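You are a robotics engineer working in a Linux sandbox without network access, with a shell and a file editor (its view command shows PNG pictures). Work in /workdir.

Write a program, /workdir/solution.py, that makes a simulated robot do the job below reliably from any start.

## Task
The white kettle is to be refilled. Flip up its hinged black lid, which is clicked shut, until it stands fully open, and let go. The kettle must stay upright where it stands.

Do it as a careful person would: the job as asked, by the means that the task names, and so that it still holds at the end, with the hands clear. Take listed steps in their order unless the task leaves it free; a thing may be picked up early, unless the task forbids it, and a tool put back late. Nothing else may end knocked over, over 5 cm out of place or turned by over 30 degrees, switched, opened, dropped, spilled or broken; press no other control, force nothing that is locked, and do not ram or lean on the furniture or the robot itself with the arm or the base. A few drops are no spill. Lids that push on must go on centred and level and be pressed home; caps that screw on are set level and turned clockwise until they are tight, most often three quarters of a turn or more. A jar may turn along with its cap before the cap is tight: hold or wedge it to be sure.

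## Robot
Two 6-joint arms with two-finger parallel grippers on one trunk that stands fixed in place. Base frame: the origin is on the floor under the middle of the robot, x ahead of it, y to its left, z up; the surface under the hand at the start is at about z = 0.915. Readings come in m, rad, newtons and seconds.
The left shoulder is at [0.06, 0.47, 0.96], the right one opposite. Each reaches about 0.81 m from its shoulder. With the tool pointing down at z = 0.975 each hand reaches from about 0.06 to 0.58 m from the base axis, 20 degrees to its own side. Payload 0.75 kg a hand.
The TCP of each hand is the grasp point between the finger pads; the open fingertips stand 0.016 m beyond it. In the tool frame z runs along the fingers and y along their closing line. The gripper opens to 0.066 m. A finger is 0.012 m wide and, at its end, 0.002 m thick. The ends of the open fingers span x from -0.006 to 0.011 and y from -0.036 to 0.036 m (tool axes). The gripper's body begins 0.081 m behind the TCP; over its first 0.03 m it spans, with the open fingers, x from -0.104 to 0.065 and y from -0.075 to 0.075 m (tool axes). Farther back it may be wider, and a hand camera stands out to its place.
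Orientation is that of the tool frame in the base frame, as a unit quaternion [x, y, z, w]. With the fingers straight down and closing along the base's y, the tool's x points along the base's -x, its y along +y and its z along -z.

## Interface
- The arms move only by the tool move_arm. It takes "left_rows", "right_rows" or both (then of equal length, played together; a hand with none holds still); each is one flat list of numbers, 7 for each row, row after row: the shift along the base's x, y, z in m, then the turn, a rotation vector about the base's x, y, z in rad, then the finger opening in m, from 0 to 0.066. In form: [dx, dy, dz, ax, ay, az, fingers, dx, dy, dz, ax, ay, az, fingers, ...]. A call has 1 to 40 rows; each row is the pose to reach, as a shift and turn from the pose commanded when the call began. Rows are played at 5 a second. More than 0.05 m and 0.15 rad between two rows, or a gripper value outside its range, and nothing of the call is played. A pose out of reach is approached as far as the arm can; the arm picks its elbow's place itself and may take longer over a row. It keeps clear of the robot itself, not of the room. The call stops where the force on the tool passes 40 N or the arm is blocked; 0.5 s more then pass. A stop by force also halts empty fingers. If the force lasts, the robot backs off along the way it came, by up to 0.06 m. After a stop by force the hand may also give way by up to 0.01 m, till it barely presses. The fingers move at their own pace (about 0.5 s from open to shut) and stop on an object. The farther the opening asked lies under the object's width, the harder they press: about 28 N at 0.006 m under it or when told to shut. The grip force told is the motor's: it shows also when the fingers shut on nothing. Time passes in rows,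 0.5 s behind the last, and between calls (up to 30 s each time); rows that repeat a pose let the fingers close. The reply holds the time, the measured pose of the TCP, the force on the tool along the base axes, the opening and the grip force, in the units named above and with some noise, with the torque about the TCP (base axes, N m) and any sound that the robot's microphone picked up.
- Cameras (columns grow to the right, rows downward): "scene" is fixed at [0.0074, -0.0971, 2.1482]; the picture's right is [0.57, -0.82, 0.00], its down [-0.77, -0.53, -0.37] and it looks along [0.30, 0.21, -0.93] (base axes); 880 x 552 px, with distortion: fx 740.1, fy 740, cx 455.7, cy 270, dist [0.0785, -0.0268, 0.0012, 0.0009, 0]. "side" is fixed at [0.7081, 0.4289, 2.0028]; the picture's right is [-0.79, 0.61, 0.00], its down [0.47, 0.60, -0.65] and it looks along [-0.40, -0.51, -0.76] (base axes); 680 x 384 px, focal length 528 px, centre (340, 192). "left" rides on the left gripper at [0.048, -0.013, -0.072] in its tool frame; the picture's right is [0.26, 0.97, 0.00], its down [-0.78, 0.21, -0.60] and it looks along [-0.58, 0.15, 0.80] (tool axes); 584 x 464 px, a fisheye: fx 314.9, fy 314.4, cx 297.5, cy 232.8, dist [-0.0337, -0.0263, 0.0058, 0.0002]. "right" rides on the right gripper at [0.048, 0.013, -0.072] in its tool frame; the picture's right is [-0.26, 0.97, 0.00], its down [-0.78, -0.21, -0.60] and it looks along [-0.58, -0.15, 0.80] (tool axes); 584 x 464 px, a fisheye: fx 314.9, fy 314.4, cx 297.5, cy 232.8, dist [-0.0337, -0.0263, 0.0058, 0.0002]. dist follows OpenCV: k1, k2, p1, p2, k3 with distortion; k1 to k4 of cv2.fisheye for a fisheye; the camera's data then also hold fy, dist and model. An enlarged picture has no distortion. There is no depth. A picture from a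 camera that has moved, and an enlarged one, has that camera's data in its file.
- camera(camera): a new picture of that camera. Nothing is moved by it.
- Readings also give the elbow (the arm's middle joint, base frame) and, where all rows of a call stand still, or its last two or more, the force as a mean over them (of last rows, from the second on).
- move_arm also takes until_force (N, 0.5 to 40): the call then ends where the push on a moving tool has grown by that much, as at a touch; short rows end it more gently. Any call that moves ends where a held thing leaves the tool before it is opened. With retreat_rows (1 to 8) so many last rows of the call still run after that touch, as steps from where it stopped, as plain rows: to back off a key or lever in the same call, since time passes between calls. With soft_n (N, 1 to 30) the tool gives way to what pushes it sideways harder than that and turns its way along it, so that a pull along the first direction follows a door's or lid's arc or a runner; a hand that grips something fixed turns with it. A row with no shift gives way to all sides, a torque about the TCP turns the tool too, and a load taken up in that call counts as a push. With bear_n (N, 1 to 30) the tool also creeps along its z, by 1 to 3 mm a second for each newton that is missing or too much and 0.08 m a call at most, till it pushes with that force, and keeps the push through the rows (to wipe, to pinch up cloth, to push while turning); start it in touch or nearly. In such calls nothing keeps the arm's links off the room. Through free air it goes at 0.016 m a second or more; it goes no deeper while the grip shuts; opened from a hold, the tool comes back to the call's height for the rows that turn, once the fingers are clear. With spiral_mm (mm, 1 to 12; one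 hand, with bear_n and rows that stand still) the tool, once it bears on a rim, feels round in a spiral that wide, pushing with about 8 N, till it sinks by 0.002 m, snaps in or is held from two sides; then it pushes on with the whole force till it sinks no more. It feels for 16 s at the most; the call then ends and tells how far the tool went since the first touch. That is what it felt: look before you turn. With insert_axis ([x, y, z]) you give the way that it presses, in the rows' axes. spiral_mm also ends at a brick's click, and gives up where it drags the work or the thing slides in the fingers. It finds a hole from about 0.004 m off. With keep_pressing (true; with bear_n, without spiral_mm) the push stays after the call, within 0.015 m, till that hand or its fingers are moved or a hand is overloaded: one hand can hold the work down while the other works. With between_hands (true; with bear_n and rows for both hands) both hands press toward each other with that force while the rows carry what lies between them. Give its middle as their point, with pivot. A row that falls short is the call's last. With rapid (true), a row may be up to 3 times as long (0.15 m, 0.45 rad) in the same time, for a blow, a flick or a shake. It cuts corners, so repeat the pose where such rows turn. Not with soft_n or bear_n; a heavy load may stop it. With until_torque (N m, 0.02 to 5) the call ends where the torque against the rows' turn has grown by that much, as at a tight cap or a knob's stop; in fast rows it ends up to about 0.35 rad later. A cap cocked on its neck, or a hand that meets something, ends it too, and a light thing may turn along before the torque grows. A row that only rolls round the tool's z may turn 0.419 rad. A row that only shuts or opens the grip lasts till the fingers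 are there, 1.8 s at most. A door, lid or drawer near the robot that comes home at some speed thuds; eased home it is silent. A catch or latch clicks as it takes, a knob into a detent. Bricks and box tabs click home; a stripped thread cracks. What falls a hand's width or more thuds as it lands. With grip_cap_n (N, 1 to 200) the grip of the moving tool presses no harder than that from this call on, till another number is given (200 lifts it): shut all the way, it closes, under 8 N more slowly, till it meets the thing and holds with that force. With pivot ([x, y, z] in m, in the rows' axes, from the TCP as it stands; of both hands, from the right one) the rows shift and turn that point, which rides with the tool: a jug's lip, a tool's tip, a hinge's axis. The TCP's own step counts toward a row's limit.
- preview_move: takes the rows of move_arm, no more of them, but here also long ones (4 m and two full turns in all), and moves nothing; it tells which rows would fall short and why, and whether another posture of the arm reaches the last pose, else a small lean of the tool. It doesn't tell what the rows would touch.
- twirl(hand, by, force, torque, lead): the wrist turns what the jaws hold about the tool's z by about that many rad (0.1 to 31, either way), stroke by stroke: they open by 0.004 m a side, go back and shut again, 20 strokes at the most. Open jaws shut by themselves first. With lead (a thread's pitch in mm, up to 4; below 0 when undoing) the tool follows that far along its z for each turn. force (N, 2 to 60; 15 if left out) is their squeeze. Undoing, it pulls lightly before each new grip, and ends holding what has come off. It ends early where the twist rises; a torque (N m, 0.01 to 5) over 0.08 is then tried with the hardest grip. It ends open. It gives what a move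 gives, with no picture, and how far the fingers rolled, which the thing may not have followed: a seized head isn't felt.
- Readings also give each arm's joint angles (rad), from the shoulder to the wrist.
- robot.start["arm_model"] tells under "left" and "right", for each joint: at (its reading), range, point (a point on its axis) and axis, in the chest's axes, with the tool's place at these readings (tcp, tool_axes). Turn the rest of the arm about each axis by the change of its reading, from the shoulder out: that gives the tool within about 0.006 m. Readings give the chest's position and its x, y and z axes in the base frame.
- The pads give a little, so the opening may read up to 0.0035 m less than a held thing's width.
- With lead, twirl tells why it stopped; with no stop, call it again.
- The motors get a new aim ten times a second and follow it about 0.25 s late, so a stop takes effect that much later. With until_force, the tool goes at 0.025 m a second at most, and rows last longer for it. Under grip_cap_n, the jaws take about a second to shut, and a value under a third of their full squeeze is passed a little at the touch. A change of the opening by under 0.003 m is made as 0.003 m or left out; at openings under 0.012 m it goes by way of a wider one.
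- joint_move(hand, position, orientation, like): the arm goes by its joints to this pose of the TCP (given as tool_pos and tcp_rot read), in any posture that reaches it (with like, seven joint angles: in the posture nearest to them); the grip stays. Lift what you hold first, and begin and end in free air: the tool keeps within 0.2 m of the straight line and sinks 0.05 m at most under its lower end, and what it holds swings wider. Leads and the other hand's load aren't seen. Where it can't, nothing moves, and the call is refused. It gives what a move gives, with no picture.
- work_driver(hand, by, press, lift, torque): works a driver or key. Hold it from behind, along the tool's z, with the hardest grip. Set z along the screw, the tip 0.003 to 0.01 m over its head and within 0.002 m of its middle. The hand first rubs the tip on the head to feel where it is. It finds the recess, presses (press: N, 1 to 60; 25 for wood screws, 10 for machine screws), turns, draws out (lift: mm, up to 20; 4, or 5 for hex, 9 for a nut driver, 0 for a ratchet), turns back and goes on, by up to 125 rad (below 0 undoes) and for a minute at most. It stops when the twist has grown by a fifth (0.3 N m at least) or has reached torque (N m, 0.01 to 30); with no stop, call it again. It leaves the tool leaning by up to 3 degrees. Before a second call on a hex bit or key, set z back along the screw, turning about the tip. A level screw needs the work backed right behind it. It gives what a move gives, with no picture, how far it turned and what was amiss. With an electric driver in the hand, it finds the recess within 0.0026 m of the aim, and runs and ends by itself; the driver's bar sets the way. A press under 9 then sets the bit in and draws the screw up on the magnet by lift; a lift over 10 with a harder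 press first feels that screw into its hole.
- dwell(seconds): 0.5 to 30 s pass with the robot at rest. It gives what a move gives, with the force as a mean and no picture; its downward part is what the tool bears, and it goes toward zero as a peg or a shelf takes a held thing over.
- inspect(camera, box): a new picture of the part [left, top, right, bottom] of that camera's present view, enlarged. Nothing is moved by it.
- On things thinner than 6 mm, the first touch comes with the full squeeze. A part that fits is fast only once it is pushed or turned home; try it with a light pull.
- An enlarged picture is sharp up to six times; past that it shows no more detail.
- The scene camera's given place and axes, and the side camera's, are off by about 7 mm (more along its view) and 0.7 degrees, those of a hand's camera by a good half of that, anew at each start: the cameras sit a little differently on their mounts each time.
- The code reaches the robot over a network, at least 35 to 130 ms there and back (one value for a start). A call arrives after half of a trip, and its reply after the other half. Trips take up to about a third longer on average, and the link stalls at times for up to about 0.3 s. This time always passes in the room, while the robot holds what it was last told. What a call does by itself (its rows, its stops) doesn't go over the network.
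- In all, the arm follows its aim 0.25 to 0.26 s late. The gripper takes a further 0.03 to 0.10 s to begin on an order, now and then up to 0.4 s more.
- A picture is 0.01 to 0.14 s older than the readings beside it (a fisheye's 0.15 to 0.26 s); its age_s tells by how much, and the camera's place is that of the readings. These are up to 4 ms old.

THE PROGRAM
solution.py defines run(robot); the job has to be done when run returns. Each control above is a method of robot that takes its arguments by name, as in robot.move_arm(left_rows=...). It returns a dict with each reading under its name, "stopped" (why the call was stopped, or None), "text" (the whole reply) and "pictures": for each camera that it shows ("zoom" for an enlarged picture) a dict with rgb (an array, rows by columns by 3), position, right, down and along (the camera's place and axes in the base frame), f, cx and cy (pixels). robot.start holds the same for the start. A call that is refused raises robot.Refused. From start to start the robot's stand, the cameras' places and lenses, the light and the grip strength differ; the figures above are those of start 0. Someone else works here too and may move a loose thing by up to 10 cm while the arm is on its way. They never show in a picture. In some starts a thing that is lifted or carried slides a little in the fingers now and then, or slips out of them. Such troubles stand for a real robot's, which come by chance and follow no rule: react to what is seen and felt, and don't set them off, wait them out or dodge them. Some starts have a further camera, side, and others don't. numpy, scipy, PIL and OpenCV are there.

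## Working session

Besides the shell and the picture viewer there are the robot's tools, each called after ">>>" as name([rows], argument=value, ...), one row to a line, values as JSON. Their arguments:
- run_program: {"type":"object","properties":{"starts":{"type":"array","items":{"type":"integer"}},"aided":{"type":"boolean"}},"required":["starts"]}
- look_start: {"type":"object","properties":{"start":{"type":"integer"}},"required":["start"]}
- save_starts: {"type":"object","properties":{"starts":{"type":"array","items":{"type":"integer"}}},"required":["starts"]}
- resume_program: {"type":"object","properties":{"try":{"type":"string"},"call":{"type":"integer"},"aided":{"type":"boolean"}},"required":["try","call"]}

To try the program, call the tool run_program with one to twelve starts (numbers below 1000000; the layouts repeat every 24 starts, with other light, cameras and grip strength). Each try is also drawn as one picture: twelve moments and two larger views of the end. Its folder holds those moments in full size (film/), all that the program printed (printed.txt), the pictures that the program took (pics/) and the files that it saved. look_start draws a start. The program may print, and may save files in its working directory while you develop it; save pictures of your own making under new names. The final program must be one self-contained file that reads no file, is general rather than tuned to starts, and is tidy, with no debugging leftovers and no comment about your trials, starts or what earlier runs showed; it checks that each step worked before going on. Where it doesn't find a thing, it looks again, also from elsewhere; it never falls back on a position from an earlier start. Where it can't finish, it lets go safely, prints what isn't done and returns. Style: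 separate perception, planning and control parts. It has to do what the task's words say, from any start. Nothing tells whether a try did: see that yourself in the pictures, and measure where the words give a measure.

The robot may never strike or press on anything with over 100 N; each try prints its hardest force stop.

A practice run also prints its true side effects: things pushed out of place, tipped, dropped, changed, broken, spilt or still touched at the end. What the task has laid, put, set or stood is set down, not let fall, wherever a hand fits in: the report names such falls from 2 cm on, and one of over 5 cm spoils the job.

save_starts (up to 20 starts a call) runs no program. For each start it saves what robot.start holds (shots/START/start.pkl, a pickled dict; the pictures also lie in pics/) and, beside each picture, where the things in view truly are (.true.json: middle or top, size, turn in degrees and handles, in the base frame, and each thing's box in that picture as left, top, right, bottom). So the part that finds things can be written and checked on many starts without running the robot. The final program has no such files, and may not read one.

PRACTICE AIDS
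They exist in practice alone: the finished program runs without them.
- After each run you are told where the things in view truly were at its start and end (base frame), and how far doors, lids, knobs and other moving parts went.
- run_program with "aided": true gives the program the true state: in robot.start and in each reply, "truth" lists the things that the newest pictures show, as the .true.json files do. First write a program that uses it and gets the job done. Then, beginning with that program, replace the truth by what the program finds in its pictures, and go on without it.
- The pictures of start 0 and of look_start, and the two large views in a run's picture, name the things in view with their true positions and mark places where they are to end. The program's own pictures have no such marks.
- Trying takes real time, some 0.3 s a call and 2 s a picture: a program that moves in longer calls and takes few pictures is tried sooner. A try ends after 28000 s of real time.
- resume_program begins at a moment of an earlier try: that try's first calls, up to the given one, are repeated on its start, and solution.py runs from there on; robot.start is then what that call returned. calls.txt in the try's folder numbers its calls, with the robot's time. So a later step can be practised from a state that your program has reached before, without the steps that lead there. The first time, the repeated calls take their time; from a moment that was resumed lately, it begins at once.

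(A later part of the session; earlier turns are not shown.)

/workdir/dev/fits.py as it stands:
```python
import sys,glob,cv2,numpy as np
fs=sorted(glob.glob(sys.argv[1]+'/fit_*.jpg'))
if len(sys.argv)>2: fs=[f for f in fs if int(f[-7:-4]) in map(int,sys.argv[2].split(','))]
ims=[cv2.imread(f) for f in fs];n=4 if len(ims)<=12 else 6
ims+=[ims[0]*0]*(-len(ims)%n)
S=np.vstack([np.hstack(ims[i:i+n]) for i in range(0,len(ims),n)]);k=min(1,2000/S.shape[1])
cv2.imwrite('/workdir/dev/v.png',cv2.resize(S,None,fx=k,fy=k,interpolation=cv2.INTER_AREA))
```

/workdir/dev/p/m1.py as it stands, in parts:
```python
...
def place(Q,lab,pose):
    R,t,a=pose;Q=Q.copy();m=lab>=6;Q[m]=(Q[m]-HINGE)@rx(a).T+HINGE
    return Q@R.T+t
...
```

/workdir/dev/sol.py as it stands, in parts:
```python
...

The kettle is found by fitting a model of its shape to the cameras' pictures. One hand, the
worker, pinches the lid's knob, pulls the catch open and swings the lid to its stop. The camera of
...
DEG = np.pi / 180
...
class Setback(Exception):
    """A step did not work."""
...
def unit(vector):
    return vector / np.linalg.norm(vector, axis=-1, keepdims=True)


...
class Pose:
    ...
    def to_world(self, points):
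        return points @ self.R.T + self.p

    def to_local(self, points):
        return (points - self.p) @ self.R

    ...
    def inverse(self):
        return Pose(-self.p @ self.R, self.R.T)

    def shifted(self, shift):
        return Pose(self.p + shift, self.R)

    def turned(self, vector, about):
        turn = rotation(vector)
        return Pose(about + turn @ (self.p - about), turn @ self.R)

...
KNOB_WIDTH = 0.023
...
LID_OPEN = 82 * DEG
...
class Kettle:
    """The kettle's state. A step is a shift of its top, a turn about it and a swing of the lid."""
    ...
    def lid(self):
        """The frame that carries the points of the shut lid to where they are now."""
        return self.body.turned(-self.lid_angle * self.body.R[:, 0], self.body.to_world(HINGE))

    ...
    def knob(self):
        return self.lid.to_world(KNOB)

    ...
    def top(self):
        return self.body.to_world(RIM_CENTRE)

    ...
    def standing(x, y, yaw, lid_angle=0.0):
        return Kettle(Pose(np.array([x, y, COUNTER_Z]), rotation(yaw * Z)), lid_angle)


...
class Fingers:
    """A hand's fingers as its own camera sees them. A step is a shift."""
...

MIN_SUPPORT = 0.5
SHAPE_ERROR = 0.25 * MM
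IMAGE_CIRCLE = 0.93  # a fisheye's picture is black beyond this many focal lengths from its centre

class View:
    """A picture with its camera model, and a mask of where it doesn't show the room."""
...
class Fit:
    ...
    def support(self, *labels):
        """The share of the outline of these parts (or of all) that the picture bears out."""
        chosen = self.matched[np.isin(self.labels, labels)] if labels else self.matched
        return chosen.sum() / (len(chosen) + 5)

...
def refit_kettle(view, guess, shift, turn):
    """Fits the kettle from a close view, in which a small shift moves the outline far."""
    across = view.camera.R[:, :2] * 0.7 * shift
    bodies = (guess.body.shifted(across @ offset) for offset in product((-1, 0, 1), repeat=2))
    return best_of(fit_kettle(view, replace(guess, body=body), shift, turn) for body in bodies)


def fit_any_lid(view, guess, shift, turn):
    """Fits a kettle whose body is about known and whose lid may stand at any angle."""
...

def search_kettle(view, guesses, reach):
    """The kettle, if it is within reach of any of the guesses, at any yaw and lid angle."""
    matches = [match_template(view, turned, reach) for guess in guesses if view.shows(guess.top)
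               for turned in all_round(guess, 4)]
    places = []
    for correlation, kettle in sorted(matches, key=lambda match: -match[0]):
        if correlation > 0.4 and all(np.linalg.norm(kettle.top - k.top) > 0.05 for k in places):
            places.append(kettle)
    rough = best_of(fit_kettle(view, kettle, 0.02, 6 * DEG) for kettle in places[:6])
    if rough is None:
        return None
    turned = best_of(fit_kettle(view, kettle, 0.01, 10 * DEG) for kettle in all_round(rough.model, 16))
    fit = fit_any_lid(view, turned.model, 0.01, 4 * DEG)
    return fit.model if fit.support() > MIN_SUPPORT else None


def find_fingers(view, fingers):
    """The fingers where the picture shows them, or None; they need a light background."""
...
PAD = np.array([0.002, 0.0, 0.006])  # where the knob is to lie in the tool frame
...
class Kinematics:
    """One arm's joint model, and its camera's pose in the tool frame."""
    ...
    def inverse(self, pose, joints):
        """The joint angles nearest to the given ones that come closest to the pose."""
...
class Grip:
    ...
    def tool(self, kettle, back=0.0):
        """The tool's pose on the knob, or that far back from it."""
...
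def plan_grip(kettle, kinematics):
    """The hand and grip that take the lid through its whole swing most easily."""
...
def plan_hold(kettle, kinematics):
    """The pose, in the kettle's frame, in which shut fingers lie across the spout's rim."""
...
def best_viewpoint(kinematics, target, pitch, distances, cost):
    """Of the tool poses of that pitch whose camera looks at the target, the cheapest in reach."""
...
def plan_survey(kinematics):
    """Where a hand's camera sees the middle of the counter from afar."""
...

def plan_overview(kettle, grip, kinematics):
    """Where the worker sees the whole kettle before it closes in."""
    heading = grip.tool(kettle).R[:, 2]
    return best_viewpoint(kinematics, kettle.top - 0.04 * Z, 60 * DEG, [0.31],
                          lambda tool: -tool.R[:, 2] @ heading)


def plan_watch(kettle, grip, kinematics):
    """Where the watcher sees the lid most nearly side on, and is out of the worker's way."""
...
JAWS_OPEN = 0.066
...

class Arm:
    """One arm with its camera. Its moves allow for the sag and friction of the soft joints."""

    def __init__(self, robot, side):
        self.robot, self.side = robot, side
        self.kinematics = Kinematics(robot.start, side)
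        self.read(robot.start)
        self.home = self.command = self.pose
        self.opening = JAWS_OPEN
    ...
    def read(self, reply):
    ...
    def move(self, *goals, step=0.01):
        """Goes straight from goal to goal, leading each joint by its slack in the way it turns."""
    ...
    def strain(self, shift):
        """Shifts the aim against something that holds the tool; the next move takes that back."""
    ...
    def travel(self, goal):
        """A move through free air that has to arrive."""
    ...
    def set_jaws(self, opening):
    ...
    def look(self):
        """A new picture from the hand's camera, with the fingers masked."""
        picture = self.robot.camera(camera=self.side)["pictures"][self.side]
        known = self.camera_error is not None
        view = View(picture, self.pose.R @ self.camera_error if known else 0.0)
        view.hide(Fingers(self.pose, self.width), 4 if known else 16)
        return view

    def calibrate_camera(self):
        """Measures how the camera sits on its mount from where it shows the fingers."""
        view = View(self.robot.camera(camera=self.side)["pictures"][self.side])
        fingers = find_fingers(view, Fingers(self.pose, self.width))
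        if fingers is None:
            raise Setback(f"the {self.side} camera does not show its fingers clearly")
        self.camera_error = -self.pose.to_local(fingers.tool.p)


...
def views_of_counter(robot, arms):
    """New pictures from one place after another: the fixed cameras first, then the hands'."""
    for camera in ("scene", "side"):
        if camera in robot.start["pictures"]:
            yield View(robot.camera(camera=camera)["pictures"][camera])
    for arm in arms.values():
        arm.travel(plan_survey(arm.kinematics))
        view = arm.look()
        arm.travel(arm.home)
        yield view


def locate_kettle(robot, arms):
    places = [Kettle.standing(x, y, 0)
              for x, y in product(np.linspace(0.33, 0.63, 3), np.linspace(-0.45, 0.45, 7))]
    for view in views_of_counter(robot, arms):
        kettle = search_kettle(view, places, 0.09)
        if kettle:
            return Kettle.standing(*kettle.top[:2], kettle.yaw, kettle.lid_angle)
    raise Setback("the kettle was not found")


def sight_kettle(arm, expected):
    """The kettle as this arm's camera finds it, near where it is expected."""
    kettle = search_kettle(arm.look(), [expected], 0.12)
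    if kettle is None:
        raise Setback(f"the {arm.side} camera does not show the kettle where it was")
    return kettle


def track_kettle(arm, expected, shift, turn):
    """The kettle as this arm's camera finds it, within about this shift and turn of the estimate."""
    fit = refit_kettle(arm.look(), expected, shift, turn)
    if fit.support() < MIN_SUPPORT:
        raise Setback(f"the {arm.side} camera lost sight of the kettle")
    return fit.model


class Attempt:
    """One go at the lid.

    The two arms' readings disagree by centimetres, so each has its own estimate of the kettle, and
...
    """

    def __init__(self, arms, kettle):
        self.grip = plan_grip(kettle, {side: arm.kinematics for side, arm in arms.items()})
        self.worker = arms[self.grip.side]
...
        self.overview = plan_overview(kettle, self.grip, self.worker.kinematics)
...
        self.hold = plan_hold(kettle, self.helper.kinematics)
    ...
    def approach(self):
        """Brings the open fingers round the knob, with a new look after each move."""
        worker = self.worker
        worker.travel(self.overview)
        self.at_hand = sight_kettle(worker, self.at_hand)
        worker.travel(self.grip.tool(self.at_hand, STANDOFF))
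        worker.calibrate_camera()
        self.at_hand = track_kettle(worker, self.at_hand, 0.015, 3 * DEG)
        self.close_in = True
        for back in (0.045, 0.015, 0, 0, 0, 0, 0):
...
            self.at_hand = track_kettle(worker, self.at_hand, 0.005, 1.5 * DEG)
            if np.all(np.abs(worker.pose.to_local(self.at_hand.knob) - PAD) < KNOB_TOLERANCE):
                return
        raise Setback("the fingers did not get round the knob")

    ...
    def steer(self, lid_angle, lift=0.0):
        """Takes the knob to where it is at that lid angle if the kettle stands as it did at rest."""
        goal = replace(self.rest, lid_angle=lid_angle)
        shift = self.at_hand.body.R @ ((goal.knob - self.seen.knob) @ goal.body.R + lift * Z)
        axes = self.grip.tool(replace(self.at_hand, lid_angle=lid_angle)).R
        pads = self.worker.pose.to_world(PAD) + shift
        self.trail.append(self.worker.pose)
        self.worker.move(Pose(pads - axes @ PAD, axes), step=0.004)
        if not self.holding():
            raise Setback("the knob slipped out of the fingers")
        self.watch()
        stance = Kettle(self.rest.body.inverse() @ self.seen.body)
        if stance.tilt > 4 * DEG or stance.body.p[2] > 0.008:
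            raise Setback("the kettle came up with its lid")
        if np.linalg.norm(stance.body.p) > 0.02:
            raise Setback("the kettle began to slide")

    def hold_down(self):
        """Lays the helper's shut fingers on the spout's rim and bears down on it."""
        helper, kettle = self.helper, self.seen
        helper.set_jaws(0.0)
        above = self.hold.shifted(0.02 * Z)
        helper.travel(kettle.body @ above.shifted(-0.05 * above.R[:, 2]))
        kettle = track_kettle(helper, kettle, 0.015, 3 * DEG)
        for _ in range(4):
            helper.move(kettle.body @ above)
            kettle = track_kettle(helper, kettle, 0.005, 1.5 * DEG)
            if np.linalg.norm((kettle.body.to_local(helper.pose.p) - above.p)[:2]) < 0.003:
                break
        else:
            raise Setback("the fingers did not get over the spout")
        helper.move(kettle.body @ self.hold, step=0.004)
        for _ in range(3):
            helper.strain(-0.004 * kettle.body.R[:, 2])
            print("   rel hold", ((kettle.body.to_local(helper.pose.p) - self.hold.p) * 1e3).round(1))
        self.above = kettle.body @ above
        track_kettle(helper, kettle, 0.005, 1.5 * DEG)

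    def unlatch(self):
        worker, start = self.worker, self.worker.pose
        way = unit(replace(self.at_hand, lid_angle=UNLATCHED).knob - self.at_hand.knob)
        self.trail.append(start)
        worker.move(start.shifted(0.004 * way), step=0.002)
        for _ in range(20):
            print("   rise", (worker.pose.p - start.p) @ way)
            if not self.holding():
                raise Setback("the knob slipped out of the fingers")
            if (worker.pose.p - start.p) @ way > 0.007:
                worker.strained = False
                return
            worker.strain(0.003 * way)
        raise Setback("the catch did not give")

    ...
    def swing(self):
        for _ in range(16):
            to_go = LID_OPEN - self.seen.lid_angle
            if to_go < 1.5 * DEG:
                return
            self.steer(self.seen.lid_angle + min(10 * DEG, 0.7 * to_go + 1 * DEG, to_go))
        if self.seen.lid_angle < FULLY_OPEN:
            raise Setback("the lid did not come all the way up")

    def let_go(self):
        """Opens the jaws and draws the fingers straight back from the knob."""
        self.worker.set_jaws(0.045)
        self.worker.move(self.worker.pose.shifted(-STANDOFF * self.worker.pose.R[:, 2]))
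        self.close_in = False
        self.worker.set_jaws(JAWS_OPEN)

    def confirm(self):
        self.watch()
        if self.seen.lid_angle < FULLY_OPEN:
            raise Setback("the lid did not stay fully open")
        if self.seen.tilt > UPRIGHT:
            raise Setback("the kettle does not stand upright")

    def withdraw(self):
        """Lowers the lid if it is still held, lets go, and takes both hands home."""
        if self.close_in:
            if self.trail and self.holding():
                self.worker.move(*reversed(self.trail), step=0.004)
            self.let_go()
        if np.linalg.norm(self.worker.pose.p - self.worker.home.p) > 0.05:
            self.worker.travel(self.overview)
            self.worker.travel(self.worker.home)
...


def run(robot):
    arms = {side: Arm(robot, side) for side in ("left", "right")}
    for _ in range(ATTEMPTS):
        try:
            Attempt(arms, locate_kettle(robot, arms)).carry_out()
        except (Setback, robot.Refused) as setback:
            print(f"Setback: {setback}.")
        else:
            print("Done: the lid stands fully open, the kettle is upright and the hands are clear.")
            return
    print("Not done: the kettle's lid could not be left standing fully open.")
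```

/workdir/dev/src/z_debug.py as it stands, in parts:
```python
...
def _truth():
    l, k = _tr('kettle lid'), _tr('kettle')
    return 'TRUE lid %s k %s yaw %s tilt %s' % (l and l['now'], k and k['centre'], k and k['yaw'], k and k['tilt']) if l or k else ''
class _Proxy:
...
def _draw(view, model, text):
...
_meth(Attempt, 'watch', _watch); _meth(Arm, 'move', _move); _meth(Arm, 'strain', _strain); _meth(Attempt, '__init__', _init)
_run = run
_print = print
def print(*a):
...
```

>>> run_program(starts=[5], aided=true)

```text
start 5: the program ran to its end; ended at 94 s after 57 calls; force stops 0; side effects: none; picture: runs/018_start5/film.png
truly, at the start (base frame, m): kettle lid middle [0.439, -0.017, 1.114], turned to -0.0 degrees (shut 0.0, open 82.0); slice of bread middle [0.371, 0.5, 0.922]; slice of bread middle [0.371, 0.36, 0.922]; toaster browning dial middle [0.521, 0.47, 0.953], turned to 100.0 degrees (shut 0.0, open 250.0); toaster cancel button middle [0.525, 0.53, 0.953], slid to -0.0 (shut 0.0, open 0.002); dispenser tap middle [0.555, -0.65, 1.114], turned to 0.0 degrees (shut 0.0, open 50.0); cereal dispenser knob middle [0.551, -0.3, 1.067], turned to -0.0 degrees (shut 0.0, open 360.0); toaster lever middle [0.631, 0.5, 1.041], slid to -0.0 (shut 0.0, open 0.076); toaster middle [0.662, 0.5, 1.01], turned -90.0 degrees; cereal dispenser middle [0.64, -0.3, 1.1], turned -90.0 degrees; iced tea dispenser middle [0.658, -0.65, 1.079], turned -90.0 degrees; dispenser lid middle [0.68, -0.65, 1.258], turned 90.0 degrees
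truly, at the end (base frame, m): kettle lid middle [0.437, 0.031, 1.171], turned to 82.0 degrees (shut 0.0, open 82.0); slice of bread middle [0.371, 0.5, 0.922]; slice of bread middle [0.371, 0.36, 0.922]; toaster browning dial middle [0.521, 0.47, 0.953], turned to 100.0 degrees (shut 0.0, open 250.0); dispenser tap middle [0.555, -0.65, 1.114], turned to 0.0 degrees (shut 0.0, open 50.0); cereal dispenser knob middle [0.551, -0.3, 1.067], turned to -0.0 degrees (shut 0.0, open 360.0); toaster lever middle [0.631, 0.5, 1.041], slid to -0.0 (shut 0.0, open 0.076); toaster middle [0.662, 0.5, 1.01], turned -90.0 degrees; cereal dispenser middle [0.64, -0.3, 1.1], turned -90.0 degrees; iced tea dispenser middle [0.658, -0.65, 1.079], turned -90.0 degrees; dispenser lid middle [0.68, -0.65, 1.258], turned 90.0 degrees
truly, parts that move: kettle lid turns from 0 (shut) to 82 (open) degrees: -0 at the start, -0 to 82 on the way, 82 at the end; toaster browning dial turns from 0 (shut) to 250 (open) degrees: 100 at the start, 100 to 100 on the way, 100 at the end; toaster cancel button slides from 0 (shut) to 2 (open) mm: -0 at the start, -0 to -0 on the way, -0 at the end; dispenser tap turns from 0 (shut) to 50 (open) degrees: 0 at the start, 0 to 0 on the way, 0 at the end; cereal dispenser knob turns from 0 (shut) to 360 (open) degrees: -0 at the start, -0 to -0 on the way, -0 at the end; toaster lever slides from 0 (shut) to 76 (open) mm: -0 at the start, -0 to -0 on the way, -0 at the end; kettle switch turns from 0 (shut) to 14 (open) degrees: -0 at the start, -0 to -0 on the way, 0 at the end
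57 Done: the lid stands fully open, the kettle is upright and the hands are clear.
```

```bash
cd /workdir; sed 's/TRUE lid/T/' runs/018_start5/log.txt | cut -c1-200; python3 dev/fits.py runs/018_start5
```

```text
1 search_kettle sup 0.68 knob [ 0.442  -0.0289  1.1361] rot [ 0.5 -0.3 -0. ] lid -0.1 3.3s T -0.0 k None yaw None tilt None
plan left [-48.  26.  80.] post [ 0.25 -0.11  1.15] overview [0.29 0.12 1.16]
2   move r err [-1.   1.8 -5.9] [-0.9  0.2 -0.1] lead [-3  1 -9  1 -7 -3] F 15 w 0.066 str 0.461  
3 find_fingers sup 0.51 [ 2.7  1.1 -9.3] 0.3s T -0.0 k [0.44, 0.011, 1.013] yaw 90.0 tilt 0
4 search_kettle sup 0.67 knob [ 0.4466 -0.0366  1.1339] rot [-1.8  0.1 -0.4] lid -0.1 2.3s T -0.0 k [0.44, 0.011, 1.013] yaw 90.0 tilt 0
5   move l err [ 0.  -0.9 -5.9] [ 0.9  0.  -0.3] lead [ -1   5 -15   3  -1  -2] F 12 w 0.066 str 0.490  
6 search_kettle sup 0.64 knob [ 0.4379 -0.0386  1.1302] rot [-1.6  4.4 -1.3] lid 0.8 2.2s T -0.0 k [0.44, 0.011, 1.013] yaw 90.0 tilt 0
7   move l err [ 0.1  0.7 -2.7] [-0.   0.6  0.7] lead [ -9   5 -19  18  -3 -21] F 16 w 0.066 str 0.483  
8 find_fingers sup 0.70 [-2.8 -1.4  3.9] 0.3s T -0.0 k [0.44, 0.011, 1.013] yaw 90.0 tilt 0
9 track l sup 0.65 knob 0.57 knob [ 0.4448 -0.0261  1.1366] rot [-2.3  3.8 -0.2] lid 0.8 in tool [-5.5 11.4 87.3] T -0.0 k [0.44, 0.011, 1.013] yaw 90.0 tilt 0
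10   move l err [ 0.7 -0.1 -1.7] [-0.1 -0.2 -0.3] lead [ -6   4 -26  12   7 -12] F 19 w 0.066 str 0.497  
11 track l sup 0.68 knob 0.70 knob [ 0.4466 -0.0249  1.1381] rot [-2.   3.8 -0. ] lid 0.8 in tool [-0.8  1.7 49.2] T -0.0 k [0.44, 0.011, 1.013] yaw 90.0 tilt 0
12   move l err [ 1.   0.5 -0.1] [0.1 0.1 0.1] lead [ -4   3 -22   4   9  -4] F 23 w 0.066 str 0.515  
13 track l sup 0.69 knob 0.72 knob [ 0.4466 -0.0238  1.1389] rot [-2.   3.3  0.6] lid 0.8 in tool [ 1.7 -0.5 19.7] T -0.0 k [0.44, 0.011, 1.013] yaw 90.0 tilt 0
14   move l err [ 0.1 -0.5 -0.7] [-0.1  0.1  0.1] lead [  1   1 -22  10   5 -12] F 22 w 0.066 str 0.521  
15 track l sup 0.69 knob 0.73 knob [ 0.4473 -0.0234  1.1389] rot [-1.9  3.2  0.9] lid 0.8 in tool [1.4 0.9 5.3] T -0.0 k [0.44, 0.011, 1.013] yaw 90.0 tilt 0
16 watch sup 0.64 lid 0.69 LID -0.2 foot [0. 0. 0.] rot [0. 0. 0.] T -0.0 k [0.44, 0.011, 1.013] yaw 90.0 tilt 0
19   move r err [-0.4 -3.8 -3.1] [ 0.3  0.4 -0. ] lead [ -4   4 -21  -7   6   6] F 15 w 0.0003 str 0.440  
20 track r sup 0.62 knob 0.43 knob [ 0.4404 -0.0295  1.1301] rot [-1.5  0.8  1.7] lid -0.2 in tool [-19.9  33.   97.2] T -0.0 k [0.44, 0.011, 1.013] yaw 90.0 tilt 0
21   move r err [0.2 0.5 0.2] [-0.  -0.3  0. ] lead [  1   4 -21  -6   3   8] F 16 w 0.0003 str 0.462  
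22 track r sup 0.64 knob 0.37 knob [ 0.4401 -0.0296  1.1319] rot [-1.2  0.2  2.8] lid -0.2 in tool [-18.3  22.8  39.6] T -0.0 k [0.44, 0.011, 1.013] yaw 90.0 tilt 0
23   move r err [0.8 0.6 4.4] [ 0.6 -0.4  0.2] lead [ -3   4  -2 -23   2  24] F 7 w 0.0 str 0.453  
24   strain r [ 0.4404 -0.0782  1.1195] lead [ -4   6   3 -30   1  25] F [6.4, 5.1, 11.7] w 0.0 T -0.0 k [0.44, 0.011, 1.013] yaw 90.0 tilt 0
   rel hold [0.7 1.4 4. ]
25   strain r [ 0.4406 -0.078   1.1193] lead [ -3   7  10 -31  -3  22] F [6.6, 5.3, 13.6] w 0.0 T -0.0 k [0.44, 0.011, 1.013] yaw 90.0 tilt 0
   rel hold [0.9 1.6 3.8]
26   strain r [ 0.4407 -0.0777  1.119 ] lead [ -4  11  12 -36   2  24] F [7.1, 5.4, 15.2] w 0.0 T -0.0 k [0.44, 0.011, 1.013] yaw 90.0 tilt 0
   rel hold [1.  1.9 3.5]
27 track r sup 0.62 knob 0.32 knob [ 0.4391 -0.0283  1.1334] rot [-1.1 -0.5  3. ] lid -0.2 in tool [-31.5  23.9  33. ] T -0.0 k [0.44, 0.011, 1.013] yaw 90.0 tilt 0
28   move l err [ 0.2 -2.  -3.4] [ 0.   0.4 -0.5] lead [ -4 -34 -16   4  14  -4] F 8 w 0.0228 str 0.523  
   rise 0.00011030649683954892
29   strain l [ 0.4452 -0.0214  1.1432] lead [ -6 -36 -19   9  14 -10] F [0.8, -1.2, -10.8] w 0.0228 T 0.1 k [0.44, 0.011, 1.013] yaw 90.0 tilt 0
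   rise 0.0002962405695746622
30   strain l [ 0.4445 -0.0207  1.1433] lead [ -6 -37 -21   1   9  -6] F [-3.4, 3.0, -15.5] w 0.0228 T 0.1 k [0.439, 0.011, 1.013] yaw 90.0 tilt 0
   rise 0.0006173028311248123
31   strain l [ 0.4442 -0.0206  1.1433] lead [ -8 -40 -25   2  13  -7] F [-2.7, 0.4, -13.3] w 0.0228 T 0.1 k [0.439, 0.011, 1.013] yaw 90.0 tilt 0
   rise 0.0006406723121748645
32   strain l [ 0.4435 -0.0203  1.1434] lead [-10 -41 -28   2  11  -7] F [-6.0, 4.3, -17.3] w 0.0228 T 0.1 k [0.438, 0.012, 1.013] yaw 90.0 tilt 0
   rise 0.0008127229633717052
33   strain l [ 0.4431 -0.0198  1.1452] lead [-10 -44 -24  -4   2  -7] F [-8.6, 8.5, -14.9] w 0.0228 T 1.3 k [0.438, 0.012, 1.013] yaw 90.0 tilt 0
   rise 0.002648834933976775
34   strain l [ 0.4433 -0.0191  1.149 ] lead [-12 -42 -26   6   9 -16] F [-3.6, 2.6, -13.3] w 0.0228 T 4.2 k [0.438, 0.012, 1.013] yaw 90.0 tilt 0
   rise 0.006440951426591843
35   strain l [ 0.4435 -0.0184  1.1519] lead [-13 -43 -25   7   8 -17] F [-5.2, 3.0, -12.8] w 0.0228 T 6.4 k [0.438, 0.012, 1.013] yaw 90.0 tilt 0
   rise 0.009398888576016238
36   move r err [ 2.8  1.1 -1.4] [0.  0.3 0.1] lead [ -1 -32   1 -13   3  14] F 15 w 0.0003 str 0.448  
37   move r err [ 1.  -3.6  5.9] [ 0.8 -1.1 -0.8] lead [ -1   7 -16   4   4   1] F 17 w 0.066 str 0.461  
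38 watch sup 0.65 lid 0.66 LID 9.4 foot [-0.4 -1.1 -0.4] rot [-0.1 -0.1  0.4] T 9.4 k [0.439, 0.011, 1.013] yaw 91.0 tilt 0
39   move l err [0.9 1.7 9.4] [-0.2 -1.6 -0.3] lead [-10 -35  -3   5   4   5] F 25 w 0.0225 str 0.519  
40 watch sup 0.63 lid 0.64 LID 22.3 foot [-0.1 -1.7 -0.1] rot [-0.  -0.3  1.5] T 22.7 k [0.438, 0.01, 1.013] yaw 92.0 tilt 0
41   move l err [-1.3 -0.3  4.4] [-0.7 -0.2  0.2] lead [-13 -30  -4   3  18   2] F 25 w 0.0225 str 0.515  
42 watch sup 0.63 lid 0.68 LID 33.6 foot [ 0.3 -2.   0. ] rot [-0.  -0.3  1.6] T 34.2 k [0.438, 0.01, 1.013] yaw 92.0 tilt 0
43   move l err [-0.7  0.3  3.8] [-0.5  0.2 -0. ] lead [-12 -27   0  -2  16  -2] F 20 w 0.021 str 0.509  
44 watch sup 0.63 lid 0.70 LID 47.7 foot [ 0.1 -1.7 -0.1] rot [ 0.1 -0.1  1.9] T 47.2 k [0.438, 0.01, 1.013] yaw 92.0 tilt 0
45   move l err [-0.4  1.3  4.6] [-0.2 -1.1  0. ] lead [-11 -20  -1  -9  19  16] F 17 w 0.0207 str 0.499  
46 watch sup 0.64 lid 0.69 LID 60.0 foot [ 0.2 -1.7 -0.1] rot [ 0.1 -0.1  2. ] T 59.6 k [0.438, 0.01, 1.013] yaw 92.0 tilt 0
47   move l err [-0.7  2.2  3.9] [-0.4 -0.2 -0.1] lead [ -7  10  -1 -15  12  18] F 10 w 0.021 str 0.492  
48 watch sup 0.63 lid 0.68 LID 72.7 foot [ 0.1 -1.8 -0.1] rot [ 0.1 -0.1  1.9] T 72.0 k [0.438, 0.01, 1.013] yaw 92.0 tilt 0
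49   move l err [-1.4  0.4  2.1] [ 0.2  0.  -0. ] lead [-8 16  0 -6 13  7] F 8 w 0.021 str 0.487  
50 watch sup 0.64 lid 0.68 LID 81.6 foot [-0.1 -1.8 -0. ] rot [ 0.1 -0.   1.8] T 80.6 k [0.438, 0.01, 1.013] yaw 92.0 tilt 0
52   move l err [ 2.4 -1.8 -4.8] [0.4 0.5 0.2] lead [ -8 -27  -5  -9  18   4] F 20 w 0.045 str 0.446  
54 watch sup 0.64 lid 0.72 LID 82.5 foot [-0.2 -1.8  0.1] rot [ 0.1 -0.1  1.9] T 82.0 k [0.438, 0.01, 1.013] yaw 92.0 tilt 0
55   move l err [0.  3.4 5.7] [-0.4 -0.2  0.7] lead [  1   6 -14  -5   6   4] F 21 w 0.066 str 0.492  
56   move l err [-1.4  1.3  2.2] [ 0.2 -0.5 -0.1] lead [ -3  13 -12  -1   5   2] F 16 w 0.066 str 0.466  
57   move r err [ 0.2 -0.4  1.4] [ 0.2 -0.8  0.3] lead [ -2  14 -17   0  12   2] F 15 w 0.066 str 0.466  
Done: the lid stands fully open, the kettle is upright and the hands are clear.
```

View /workdir/dev/v.png

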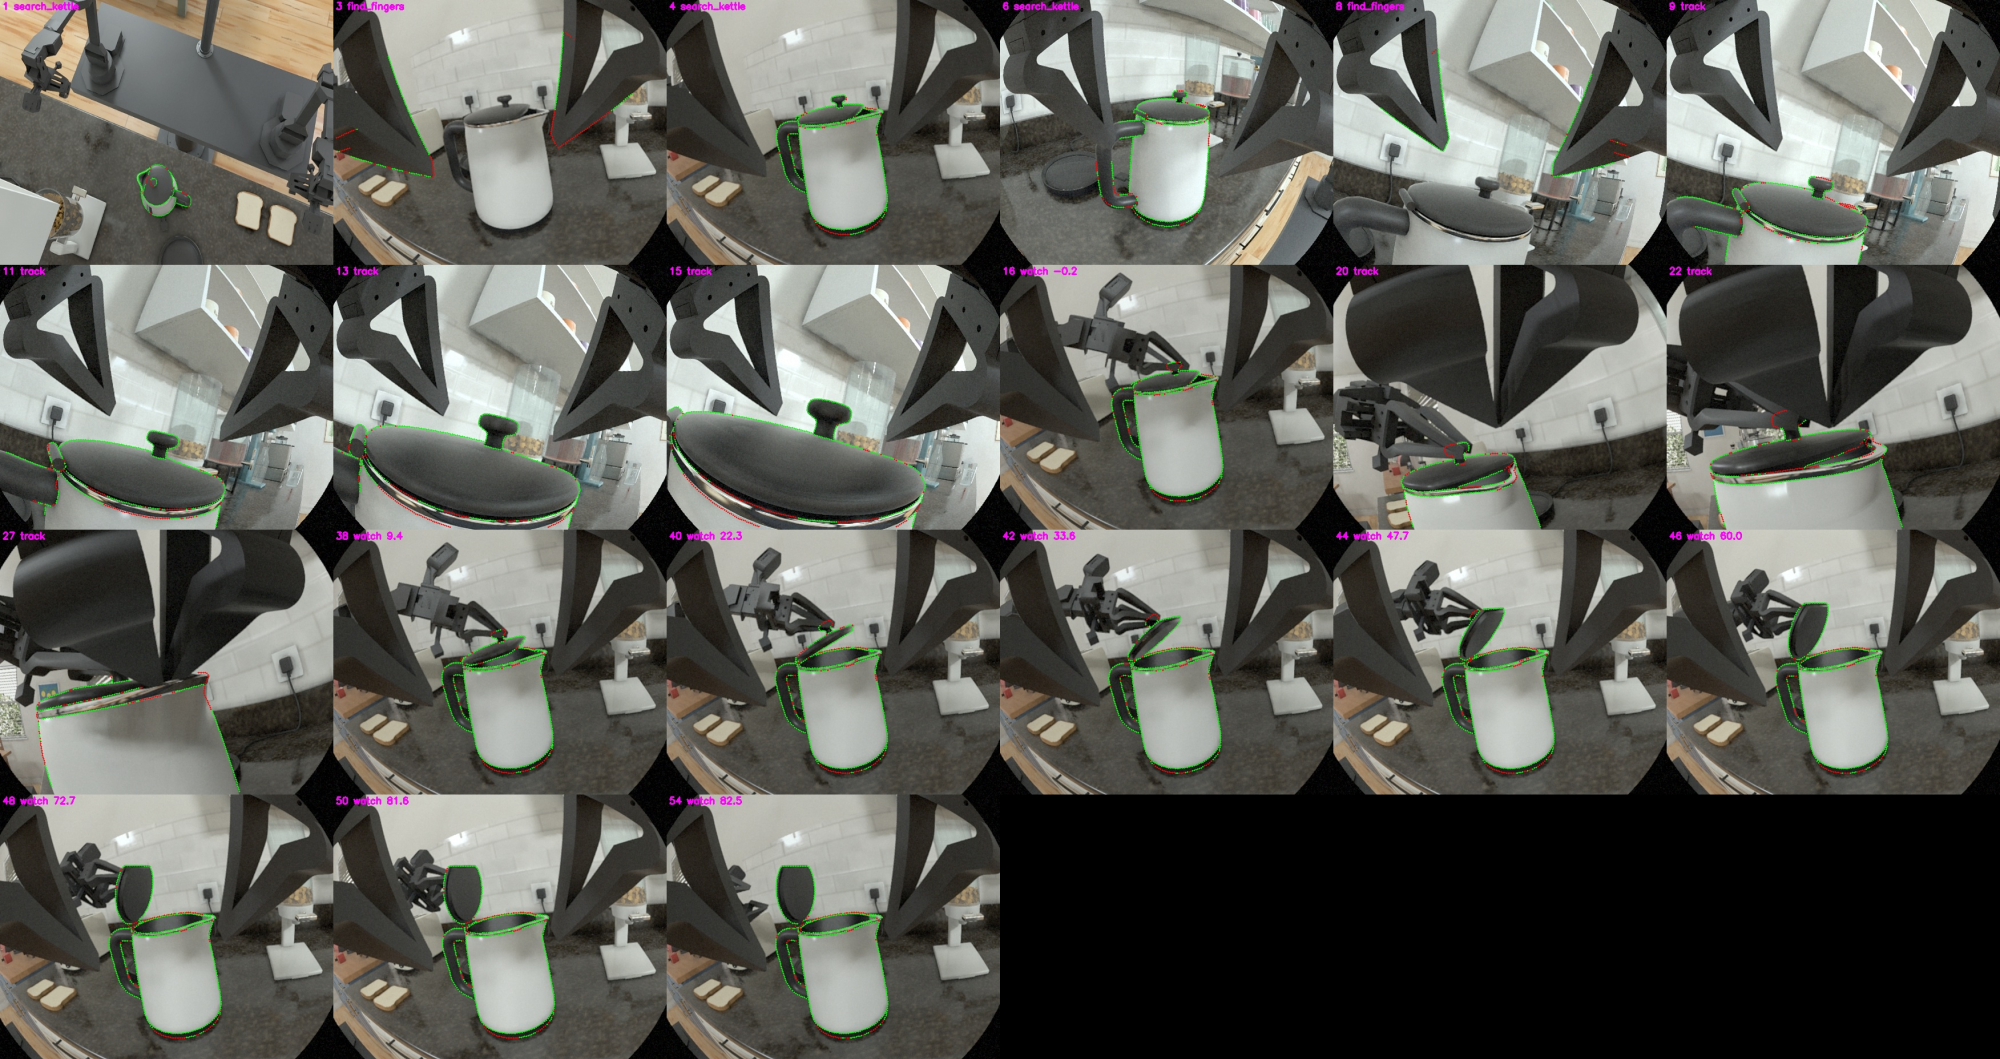

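```bash
cd /workdir; python3 - <<'E'
def sub(f,a,b):
    s=open(f).read(); assert s.count(a)==1,(f,a); open(f,'w').write(s.replace(a,b))
sub('dev/src/d_plan.py','''def plan_overview(''','''def plan_backdrops(kettle, kinematics):
    """Poses above and short of the kettle in which the fingers have the wall behind them."""
    for height, pitch in ((0.12, 22 * DEG), (0.2, 12 * DEG), (0.12, 28 * DEG)):
        yield best_viewpoint(kinematics, kettle.top + height * Z, pitch, [0.25], kinematics.stretch)


def plan_overview(''')
f='dev/src/e_control.py'; s=open(f).read()
s=s[:s.index('    def calibrate_camera')]+'''    def calibrate_camera(self, poses):
        """Measures, once, how the camera sits on its mount from where it shows the fingers."""
        if self.camera_error is not None:
            return
        for pose in poses:
            self.travel(pose)
            fingers = find_fingers(take_picture(self.robot, self.side), Fingers(self.pose, self.width))
            if fingers:
                self.camera_error = -self.pose.to_local(fingers.tool.p)
                return
        raise Setback(f"the {self.side} camera does not show its fingers clearly")


'''
s=s.replace('''        picture = self.robot.camera(camera=self.side)["pictures"][self.side]
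        known = self.camera_error is not None
        view = View(picture, self.pose.R @ self.camera_error if known else 0.0)
''','''        known = self.camera_error is not None
        view = take_picture(self.robot, self.side, self.pose.R @ self.camera_error if known else 0)
''').replace('''class Arm:''','''def take_picture(robot, camera, shift=0):
    return View(robot.camera(camera=camera)["pictures"][camera], shift)


class Arm:''')
open(f,'w').write(s)
sub('dev/src/c_vision.py','''    return fit.model if fit.support() > MIN_SUPPORT else None


def find_fingers''','''    return fit.model if fit.support() > MIN_SUPPORT else None


def find_fingers''')
f='dev/src/c_vision.py'; s=open(f).read()
i=s.rindex('MIN_SUPPORT'); s=s[:i]+'MIN_FINGER_SUPPORT'+s[i+11:]
s=s.replace('MIN_SUPPORT = 0.5\n','MIN_SUPPORT = 0.5\nMIN_FINGER_SUPPORT = 0.58\n'); open(f,'w').write(s)
E
cat > dev/src/f_job.py <<'E'
# ================================================================================================
# The job
# ================================================================================================

ATTEMPTS = 5
STANDOFF = 0.09
KNOB_TOLERANCE = np.array([0.002, 0.0015, 0.003])  # in the tool frame
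HOLD_DEPTH = 0.012  # how far the helper aims below the rim: about a newton for each millimetre
UNLATCHED = 3.5 * DEG
FULLY_OPEN = LID_OPEN - 3 * DEG
UPRIGHT = 12 * DEG  # as a hand's camera sees it, which may itself be turned by several degrees


def views_of_counter(robot, arms):
    """New pictures from one place after another: the fixed cameras first, then the hands'."""
    for camera in ("scene", "side"):
        if camera in robot.start["pictures"]:
            yield take_picture(robot, camera)
    for arm in arms.values():
        arm.travel(plan_survey(arm.kinematics))
        view = arm.look()
        arm.travel(arm.home)
        yield view


def locate_kettle(robot, arms):
    places = [Kettle.standing(x, y, 0)
              for x, y in product(np.linspace(0.33, 0.63, 3), np.linspace(-0.45, 0.45, 7))]
    for view in views_of_counter(robot, arms):
        kettle = search_kettle(view, places, 0.09)
        if kettle:
            return Kettle.standing(*kettle.top[:2], kettle.yaw, kettle.lid_angle)
    raise Setback("the kettle was not found")


def sight_kettle(arm, pose, expected):
    """Takes the arm to a viewpoint and finds the kettle in its camera, near the expected place."""
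    arm.calibrate_camera(plan_backdrops(expected, arm.kinematics))
    arm.travel(pose)
    kettle = search_kettle(arm.look(), [expected], 0.12)
    if kettle is None:
        raise Setback(f"the {arm.side} camera does not show the kettle where it was")
    return kettle


def track_kettle(arm, expected, shift, turn):
    """The kettle in a new picture from this arm, within about this shift and turn of the last."""
    fit = refit_kettle(arm.look(), expected, shift, turn)
    if fit.support() < MIN_SUPPORT:
        raise Setback(f"the {arm.side} camera lost sight of the kettle")
    return fit.model


class Attempt:
    """One go at the lid.

    The two arms' readings disagree by centimetres, so each has its own estimate of the kettle, and
    only shifts in the kettle's frame pass from the helper to the worker.
    """

    def __init__(self, arms, kettle):
        self.grip = plan_grip(kettle, {side: arm.kinematics for side, arm in arms.items()})
        self.worker = arms[self.grip.side]
        self.helper, = (arm for arm in arms.values() if arm is not self.worker)
        self.overview = plan_overview(kettle, self.grip, self.worker.kinematics)
        self.post = plan_watch(kettle, self.grip, self.helper.kinematics)
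        self.hold = plan_hold(kettle, self.helper.kinematics)
        self.at_hand = kettle  # the worker's estimate
        self.seen = kettle  # the helper's latest estimate from its post
        self.rest = kettle  # the same from before the knob was touched
        self.at_lid = False  # whether the worker's fingers are near the lid
        self.trail = []  # the worker's poses since it took hold of the knob

    def carry_out(self):
        try:
            self.seen = sight_kettle(self.helper, self.post, self.seen)
            if self.seen.lid_angle < FULLY_OPEN:
                self.approach()
                self.take_knob()
                self.unlatch()
                self.swing()
                self.let_go()
            self.confirm()
        finally:
            self.withdraw()

    def watch(self):
        """Renews the helper's estimate from its post."""
        for shift, turn in ((0.004, 1.5 * DEG), (0.015, 5 * DEG)):
            fit = fit_any_lid(self.helper.look(), self.seen, shift, turn)
            if fit.support() > MIN_SUPPORT:
                self.seen = fit.model
                return
        raise Setback(f"the {self.helper.side} camera lost sight of the kettle")

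    def check_stance(self):
        self.watch()
        stance = Kettle(self.rest.body.inverse() @ self.seen.body)
        if stance.tilt > 4 * DEG or stance.body.p[2] > 0.008:
            raise Setback("the kettle came up with its lid")
        if np.linalg.norm(stance.body.p) > 0.02:
            raise Setback("the kettle began to slide")

    def holding(self):
        return abs(self.worker.width - KNOB_WIDTH) < 0.005

    def check_grip(self):
        if not self.holding():
            raise Setback("the knob is not between the fingers")

    def approach(self):
        """Brings the open fingers round the knob, with a new look after each move."""
        worker = self.worker
        self.at_hand = sight_kettle(worker, self.overview, self.at_hand)
        worker.travel(self.grip.tool(self.at_hand, STANDOFF))
        self.at_hand = track_kettle(worker, self.at_hand, 0.015, 3 * DEG)
        self.at_lid = True
        for back in (0.045, 0.015, 0, 0, 0, 0, 0, 0):
            worker.move(self.grip.tool(self.at_hand, back))
            self.at_hand = track_kettle(worker, self.at_hand, 0.005, 1.5 * DEG)
            if np.all(np.abs(worker.pose.to_local(self.at_hand.knob) - PAD) < KNOB_TOLERANCE):
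                return
        raise Setback("the fingers did not get round the knob")

    def take_knob(self):
        self.watch()
        self.rest = self.seen
        self.worker.set_jaws(0.0)
        self.check_grip()
        self.trail.append(self.worker.pose)

    def unlatch(self):
        """Pulls the catch open, which may take more than the kettle weighs."""
        if self.seen.lid_angle > UNLATCHED:
            return
        if self.hold is None:
            self.pull_catch()
        else:
            try:
                self.hold_down()
                self.pull_catch()
            finally:
                self.stand_back()
        self.check_stance()
        if self.seen.lid_angle < UNLATCHED:
            raise Setback("the lid is still shut")

    def hold_down(self):
        """Lays the helper's shut fingers on the spout's rim and bears down on it."""
        helper, above = self.helper, self.hold.shifted(0.022 * Z)
        helper.set_jaws(0.0)
        helper.travel(self.seen.body @ above.backed(0.05))
        kettle = track_kettle(helper, self.seen, 0.015, 3 * DEG)
        for _ in range(5):
            helper.move(kettle.body @ above)
            kettle = track_kettle(helper, kettle, 0.005, 1.5 * DEG)
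            if np.linalg.norm((kettle.body.to_local(helper.pose.p) - above.p)[:2]) < 0.003:
                break
        else:
            raise Setback("the fingers did not get over the spout")
        helper.move(kettle.body @ self.hold, step=0.004)
        helper.strain(-HOLD_DEPTH * Z)
        height = (kettle.body.to_local(helper.pose.p) - self.hold.p)[2]
        print("   rel hold", ((kettle.body.to_local(helper.pose.p) - self.hold.p) * 1e3).round(1))
        if not -0.005 < height < 0.009:
            raise Setback("the fingers did not come to rest on the spout")

    def pull_catch(self):
        """Pulls harder and harder along the knob's arc until the knob comes up."""
        worker, start = self.worker, self.worker.pose
        way = unit(replace(self.at_hand, lid_angle=2 * UNLATCHED).knob - self.at_hand.knob)
        worker.move(start.shifted(0.004 * way), step=0.002)
        for _ in range(20):
            worker.strain(0.003 * way)
            self.check_grip()
            if (worker.pose.p - start.p) @ way > 0.008:
                worker.strained = False
                return
        worker.move(start)
        raise Setback("the catch did not give")

    def stand_back(self):
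        """Lifts the helper off the spout and returns it to its post."""
        lifted = self.helper.pose.shifted(0.025 * Z)
        self.helper.move(lifted, lifted.backed(0.05))
        self.helper.set_jaws(JAWS_OPEN)
        self.helper.travel(self.post)

    def swing(self):
        """Leads the knob along the arc that it has when the kettle stands as it did at rest."""
        for _ in range(16):
            to_go = LID_OPEN - self.seen.lid_angle
            if to_go < 1.5 * DEG:
                break
            lid_angle = self.seen.lid_angle + min(10 * DEG, 0.7 * to_go + 1 * DEG, to_go)
            shift = replace(self.rest, lid_angle=lid_angle).knob - self.seen.knob
            pads = self.worker.pose.to_world(PAD) + self.at_hand.body.R @ self.rest.body.R.T @ shift
            axes = self.grip.tool(replace(self.at_hand, lid_angle=lid_angle)).R
            self.trail.append(self.worker.pose)
            self.worker.move(Pose(pads - axes @ PAD, axes), step=0.004)
            self.check_grip()
            self.check_stance()
        if self.seen.lid_angle < FULLY_OPEN:
            raise Setback("the lid did not come all the way up")

    def let_go(self):
        """Opens the jaws and draws the fingers straight back from the knob."""
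        self.worker.set_jaws(0.045)
        self.worker.move(self.worker.pose.backed(STANDOFF))
        self.at_lid = False
        self.worker.set_jaws(JAWS_OPEN)

    def confirm(self):
        self.watch()
        if self.seen.lid_angle < FULLY_OPEN:
            raise Setback("the lid did not stay fully open")
        if self.seen.tilt > UPRIGHT:
            raise Setback("the kettle does not stand upright")

    def withdraw(self):
        """Lowers the lid if it is still held, lets go, and takes both hands home."""
        if self.at_lid:
            if self.trail and self.holding():
                self.worker.move(*reversed(self.trail), step=0.004)
            self.let_go()
        if np.linalg.norm(self.worker.pose.p - self.worker.home.p) > 0.05:
            self.worker.travel(self.overview)
            self.worker.travel(self.worker.home)
        self.helper.travel(self.helper.home)


def run(robot):
    arms = {side: Arm(robot, side) for side in ("left", "right")}
    for _ in range(ATTEMPTS):
        try:
            Attempt(arms, locate_kettle(robot, arms)).carry_out()
        except (Setback, robot.Refused) as setback:
            print(f"Setback: {setback}.")
        else:
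            print("Done: the lid stands fully open, the kettle is upright and the hands are clear.")
            return
    print("Not done: the kettle's lid could not be left standing fully open.")
E
python3 - <<'E'
def sub(f,a,b):
    s=open(f).read(); assert s.count(a)==1,(f,a); open(f,'w').write(s.replace(a,b))
sub('/workdir/dev/src/a_head.py','''    def turned(self''','''    def backed(self, distance):
        """Drawn back along its own z."""
        return self.shifted(-distance * self.R[:, 2])

    def turned(self''')
sub('/workdir/dev/src/z_debug.py','''_run = run
''','''_lg = Attempt.let_go
def _let_go(s):
    if s.holding() and len(s.trail) > 3:
        v = s.worker.look(); k = replace(s.at_hand, lid_angle=s.seen.lid_angle); _draw(v, None, 'held')
    _lg(s)
Attempt.let_go = _let_go
_run = run
''')
E
sh dev/mk.sh d
cat > dev/t_back.py <<'E'
import pickle
from sol import *
np.set_printoptions(suppress=True,linewidth=200,precision=2)
st=pickle.load(open('/workdir/shots/3/start.pkl','rb'))
K={s:Kinematics(st,s) for s in('left','right')}
for x,y in [(.44,.03),(.44,-.02),(.44,-.07),(.44,.13),(.44,-.17),(.35,-.02),(.53,-.02)]:
    k=Kettle.standing(x,y,0)
    for s in K:
        try: print(x,y,s,*[(w.p,round(np.arctan2(w.R[1,2],w.R[0,2])/DEG),K[s].inverse(w,K[s].rest)[3:]) for w in plan_backdrops(k,K[s])],plan_hold(k,K[s]) is not None)
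        except Setback as e: print(x,y,s,e)
E
cd dev; python3 t_back.py | sed 's/array//g'
```

```text
0.44 0.03 left (([0.33, 0.14, 1.19]), -55, ([ 0.32,  0.42, -0.35])) (([0.34, 0.13, 1.24]), -55, ([ 0.44,  0.32, -0.45])) (([0.33, 0.15, 1.21]), -55, ([ 0.2 ,  0.63, -0.23])) False
0.44 0.03 right (([ 0.33, -0.08,  1.19]), 55, ([-0.01,  0.38,  0.01])) (([ 0.35, -0.08,  1.24]), 60, ([ 0.59,  0.33, -0.61])) (([ 0.33, -0.08,  1.21]), 55, ([-0.  ,  0.61,  0.  ])) True
0.44 -0.02 left (([0.33, 0.09, 1.19]), -55, ([ 0.04,  0.38, -0.05])) (([0.35, 0.09, 1.24]), -60, ([ 0.65,  0.35, -0.66])) (([0.33, 0.1 , 1.21]), -55, ([ 0.03,  0.6 , -0.03])) False
0.44 -0.02 right (([ 0.33, -0.13,  1.19]), 55, ([ 0.26,  0.41, -0.29])) (([ 0.34, -0.12,  1.24]), 55, ([ 0.37,  0.31, -0.38])) (([ 0.33, -0.13,  1.21]), 55, ([ 0.17,  0.62, -0.19])) True
0.44 -0.07 left (([0.34, 0.05, 1.19]), -60, ([ 0.26,  0.4 , -0.28])) (([0.36, 0.05, 1.24]), -65, ([ 0.79,  0.4 , -0.82])) (([0.34, 0.05, 1.21]), -60, ([ 0.16,  0.61, -0.18])) False
0.44 -0.07 right (([ 0.32, -0.17,  1.19]), 50, ([ 0.09,  0.43, -0.1 ])) (([ 0.33, -0.16,  1.24]), 50, ([ 0.13,  0.32, -0.13])) (([ 0.32, -0.17,  1.21]), 50, ([ 0.06,  0.64, -0.07])) True
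0.44 0.13 left (([0.31, 0.22, 1.19]), -45, ([ 0.03,  0.48, -0.04])) (([0.32, 0.21, 1.24]), -45, ([ 0.04,  0.37, -0.05])) (([0.31, 0.22, 1.21]), -45, ([ 0.02,  0.68, -0.03])) False
0.44 0.13 right (([0.34, 0.01, 1.19]), 60, ([ 0.02,  0.41, -0.03])) (([0.35, 0.02, 1.24]), 60, ([ 0.03,  0.3 , -0.04])) (([0.34, 0.01, 1.21]), 60, ([ 0.02,  0.64, -0.02])) True
0.44 -0.17 left (([ 0.35, -0.04,  1.19]), -65, ([ 0.26,  0.46, -0.28])) (([ 0.36, -0.05,  1.24]), -65, ([ 0.34,  0.36, -0.35])) (([ 0.35, -0.04,  1.21]), -65, ([ 0.17,  0.69, -0.19])) False
0.44 -0.17 right (([ 0.31, -0.26,  1.19]), 45, ([ 0.39,  0.56, -0.42])) (([ 0.32, -0.25,  1.24]), 45, ([ 0.5 ,  0.46, -0.5 ])) (([ 0.31, -0.26,  1.21]), 45, ([ 0.27,  0.75, -0.3 ])) True
0.35 -0.02 left (([0.26, 0.11, 1.19]), -65, ([ 0.3 ,  0.43, -0.32])) (([0.27, 0.1 , 1.24]), -65, ([ 0.41,  0.33, -0.42])) (([0.26, 0.11, 1.21]), -65, ([ 0.19,  0.64, -0.22])) False
0.35 -0.02 right (([ 0.25, -0.14,  1.19]), 60, ([ 0.01,  0.44, -0.01])) (([ 0.26, -0.13,  1.24]), 60, ([ 0.01,  0.34, -0.01])) (([ 0.25, -0.14,  1.21]), 60, ([ 0.01,  0.66, -0.01])) True
0.53 -0.02 left (([0.41, 0.08, 1.19]), -50, ([ 0.14,  0.39, -0.15])) (([0.43, 0.08, 1.24]), -55, ([ 0.68,  0.37, -0.7 ])) (([0.41, 0.08, 1.21]), -50, ([ 0.09,  0.62, -0.1 ])) False
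0.53 -0.02 right (([ 0.41, -0.12,  1.19]), 50, ([ 0.35,  0.41, -0.38])) (([ 0.42, -0.11,  1.24]), 50, ([ 0.49,  0.31, -0.5 ])) (([ 0.41, -0.12,  1.21]), 50, ([ 0.22,  0.62, -0.25])) True
```

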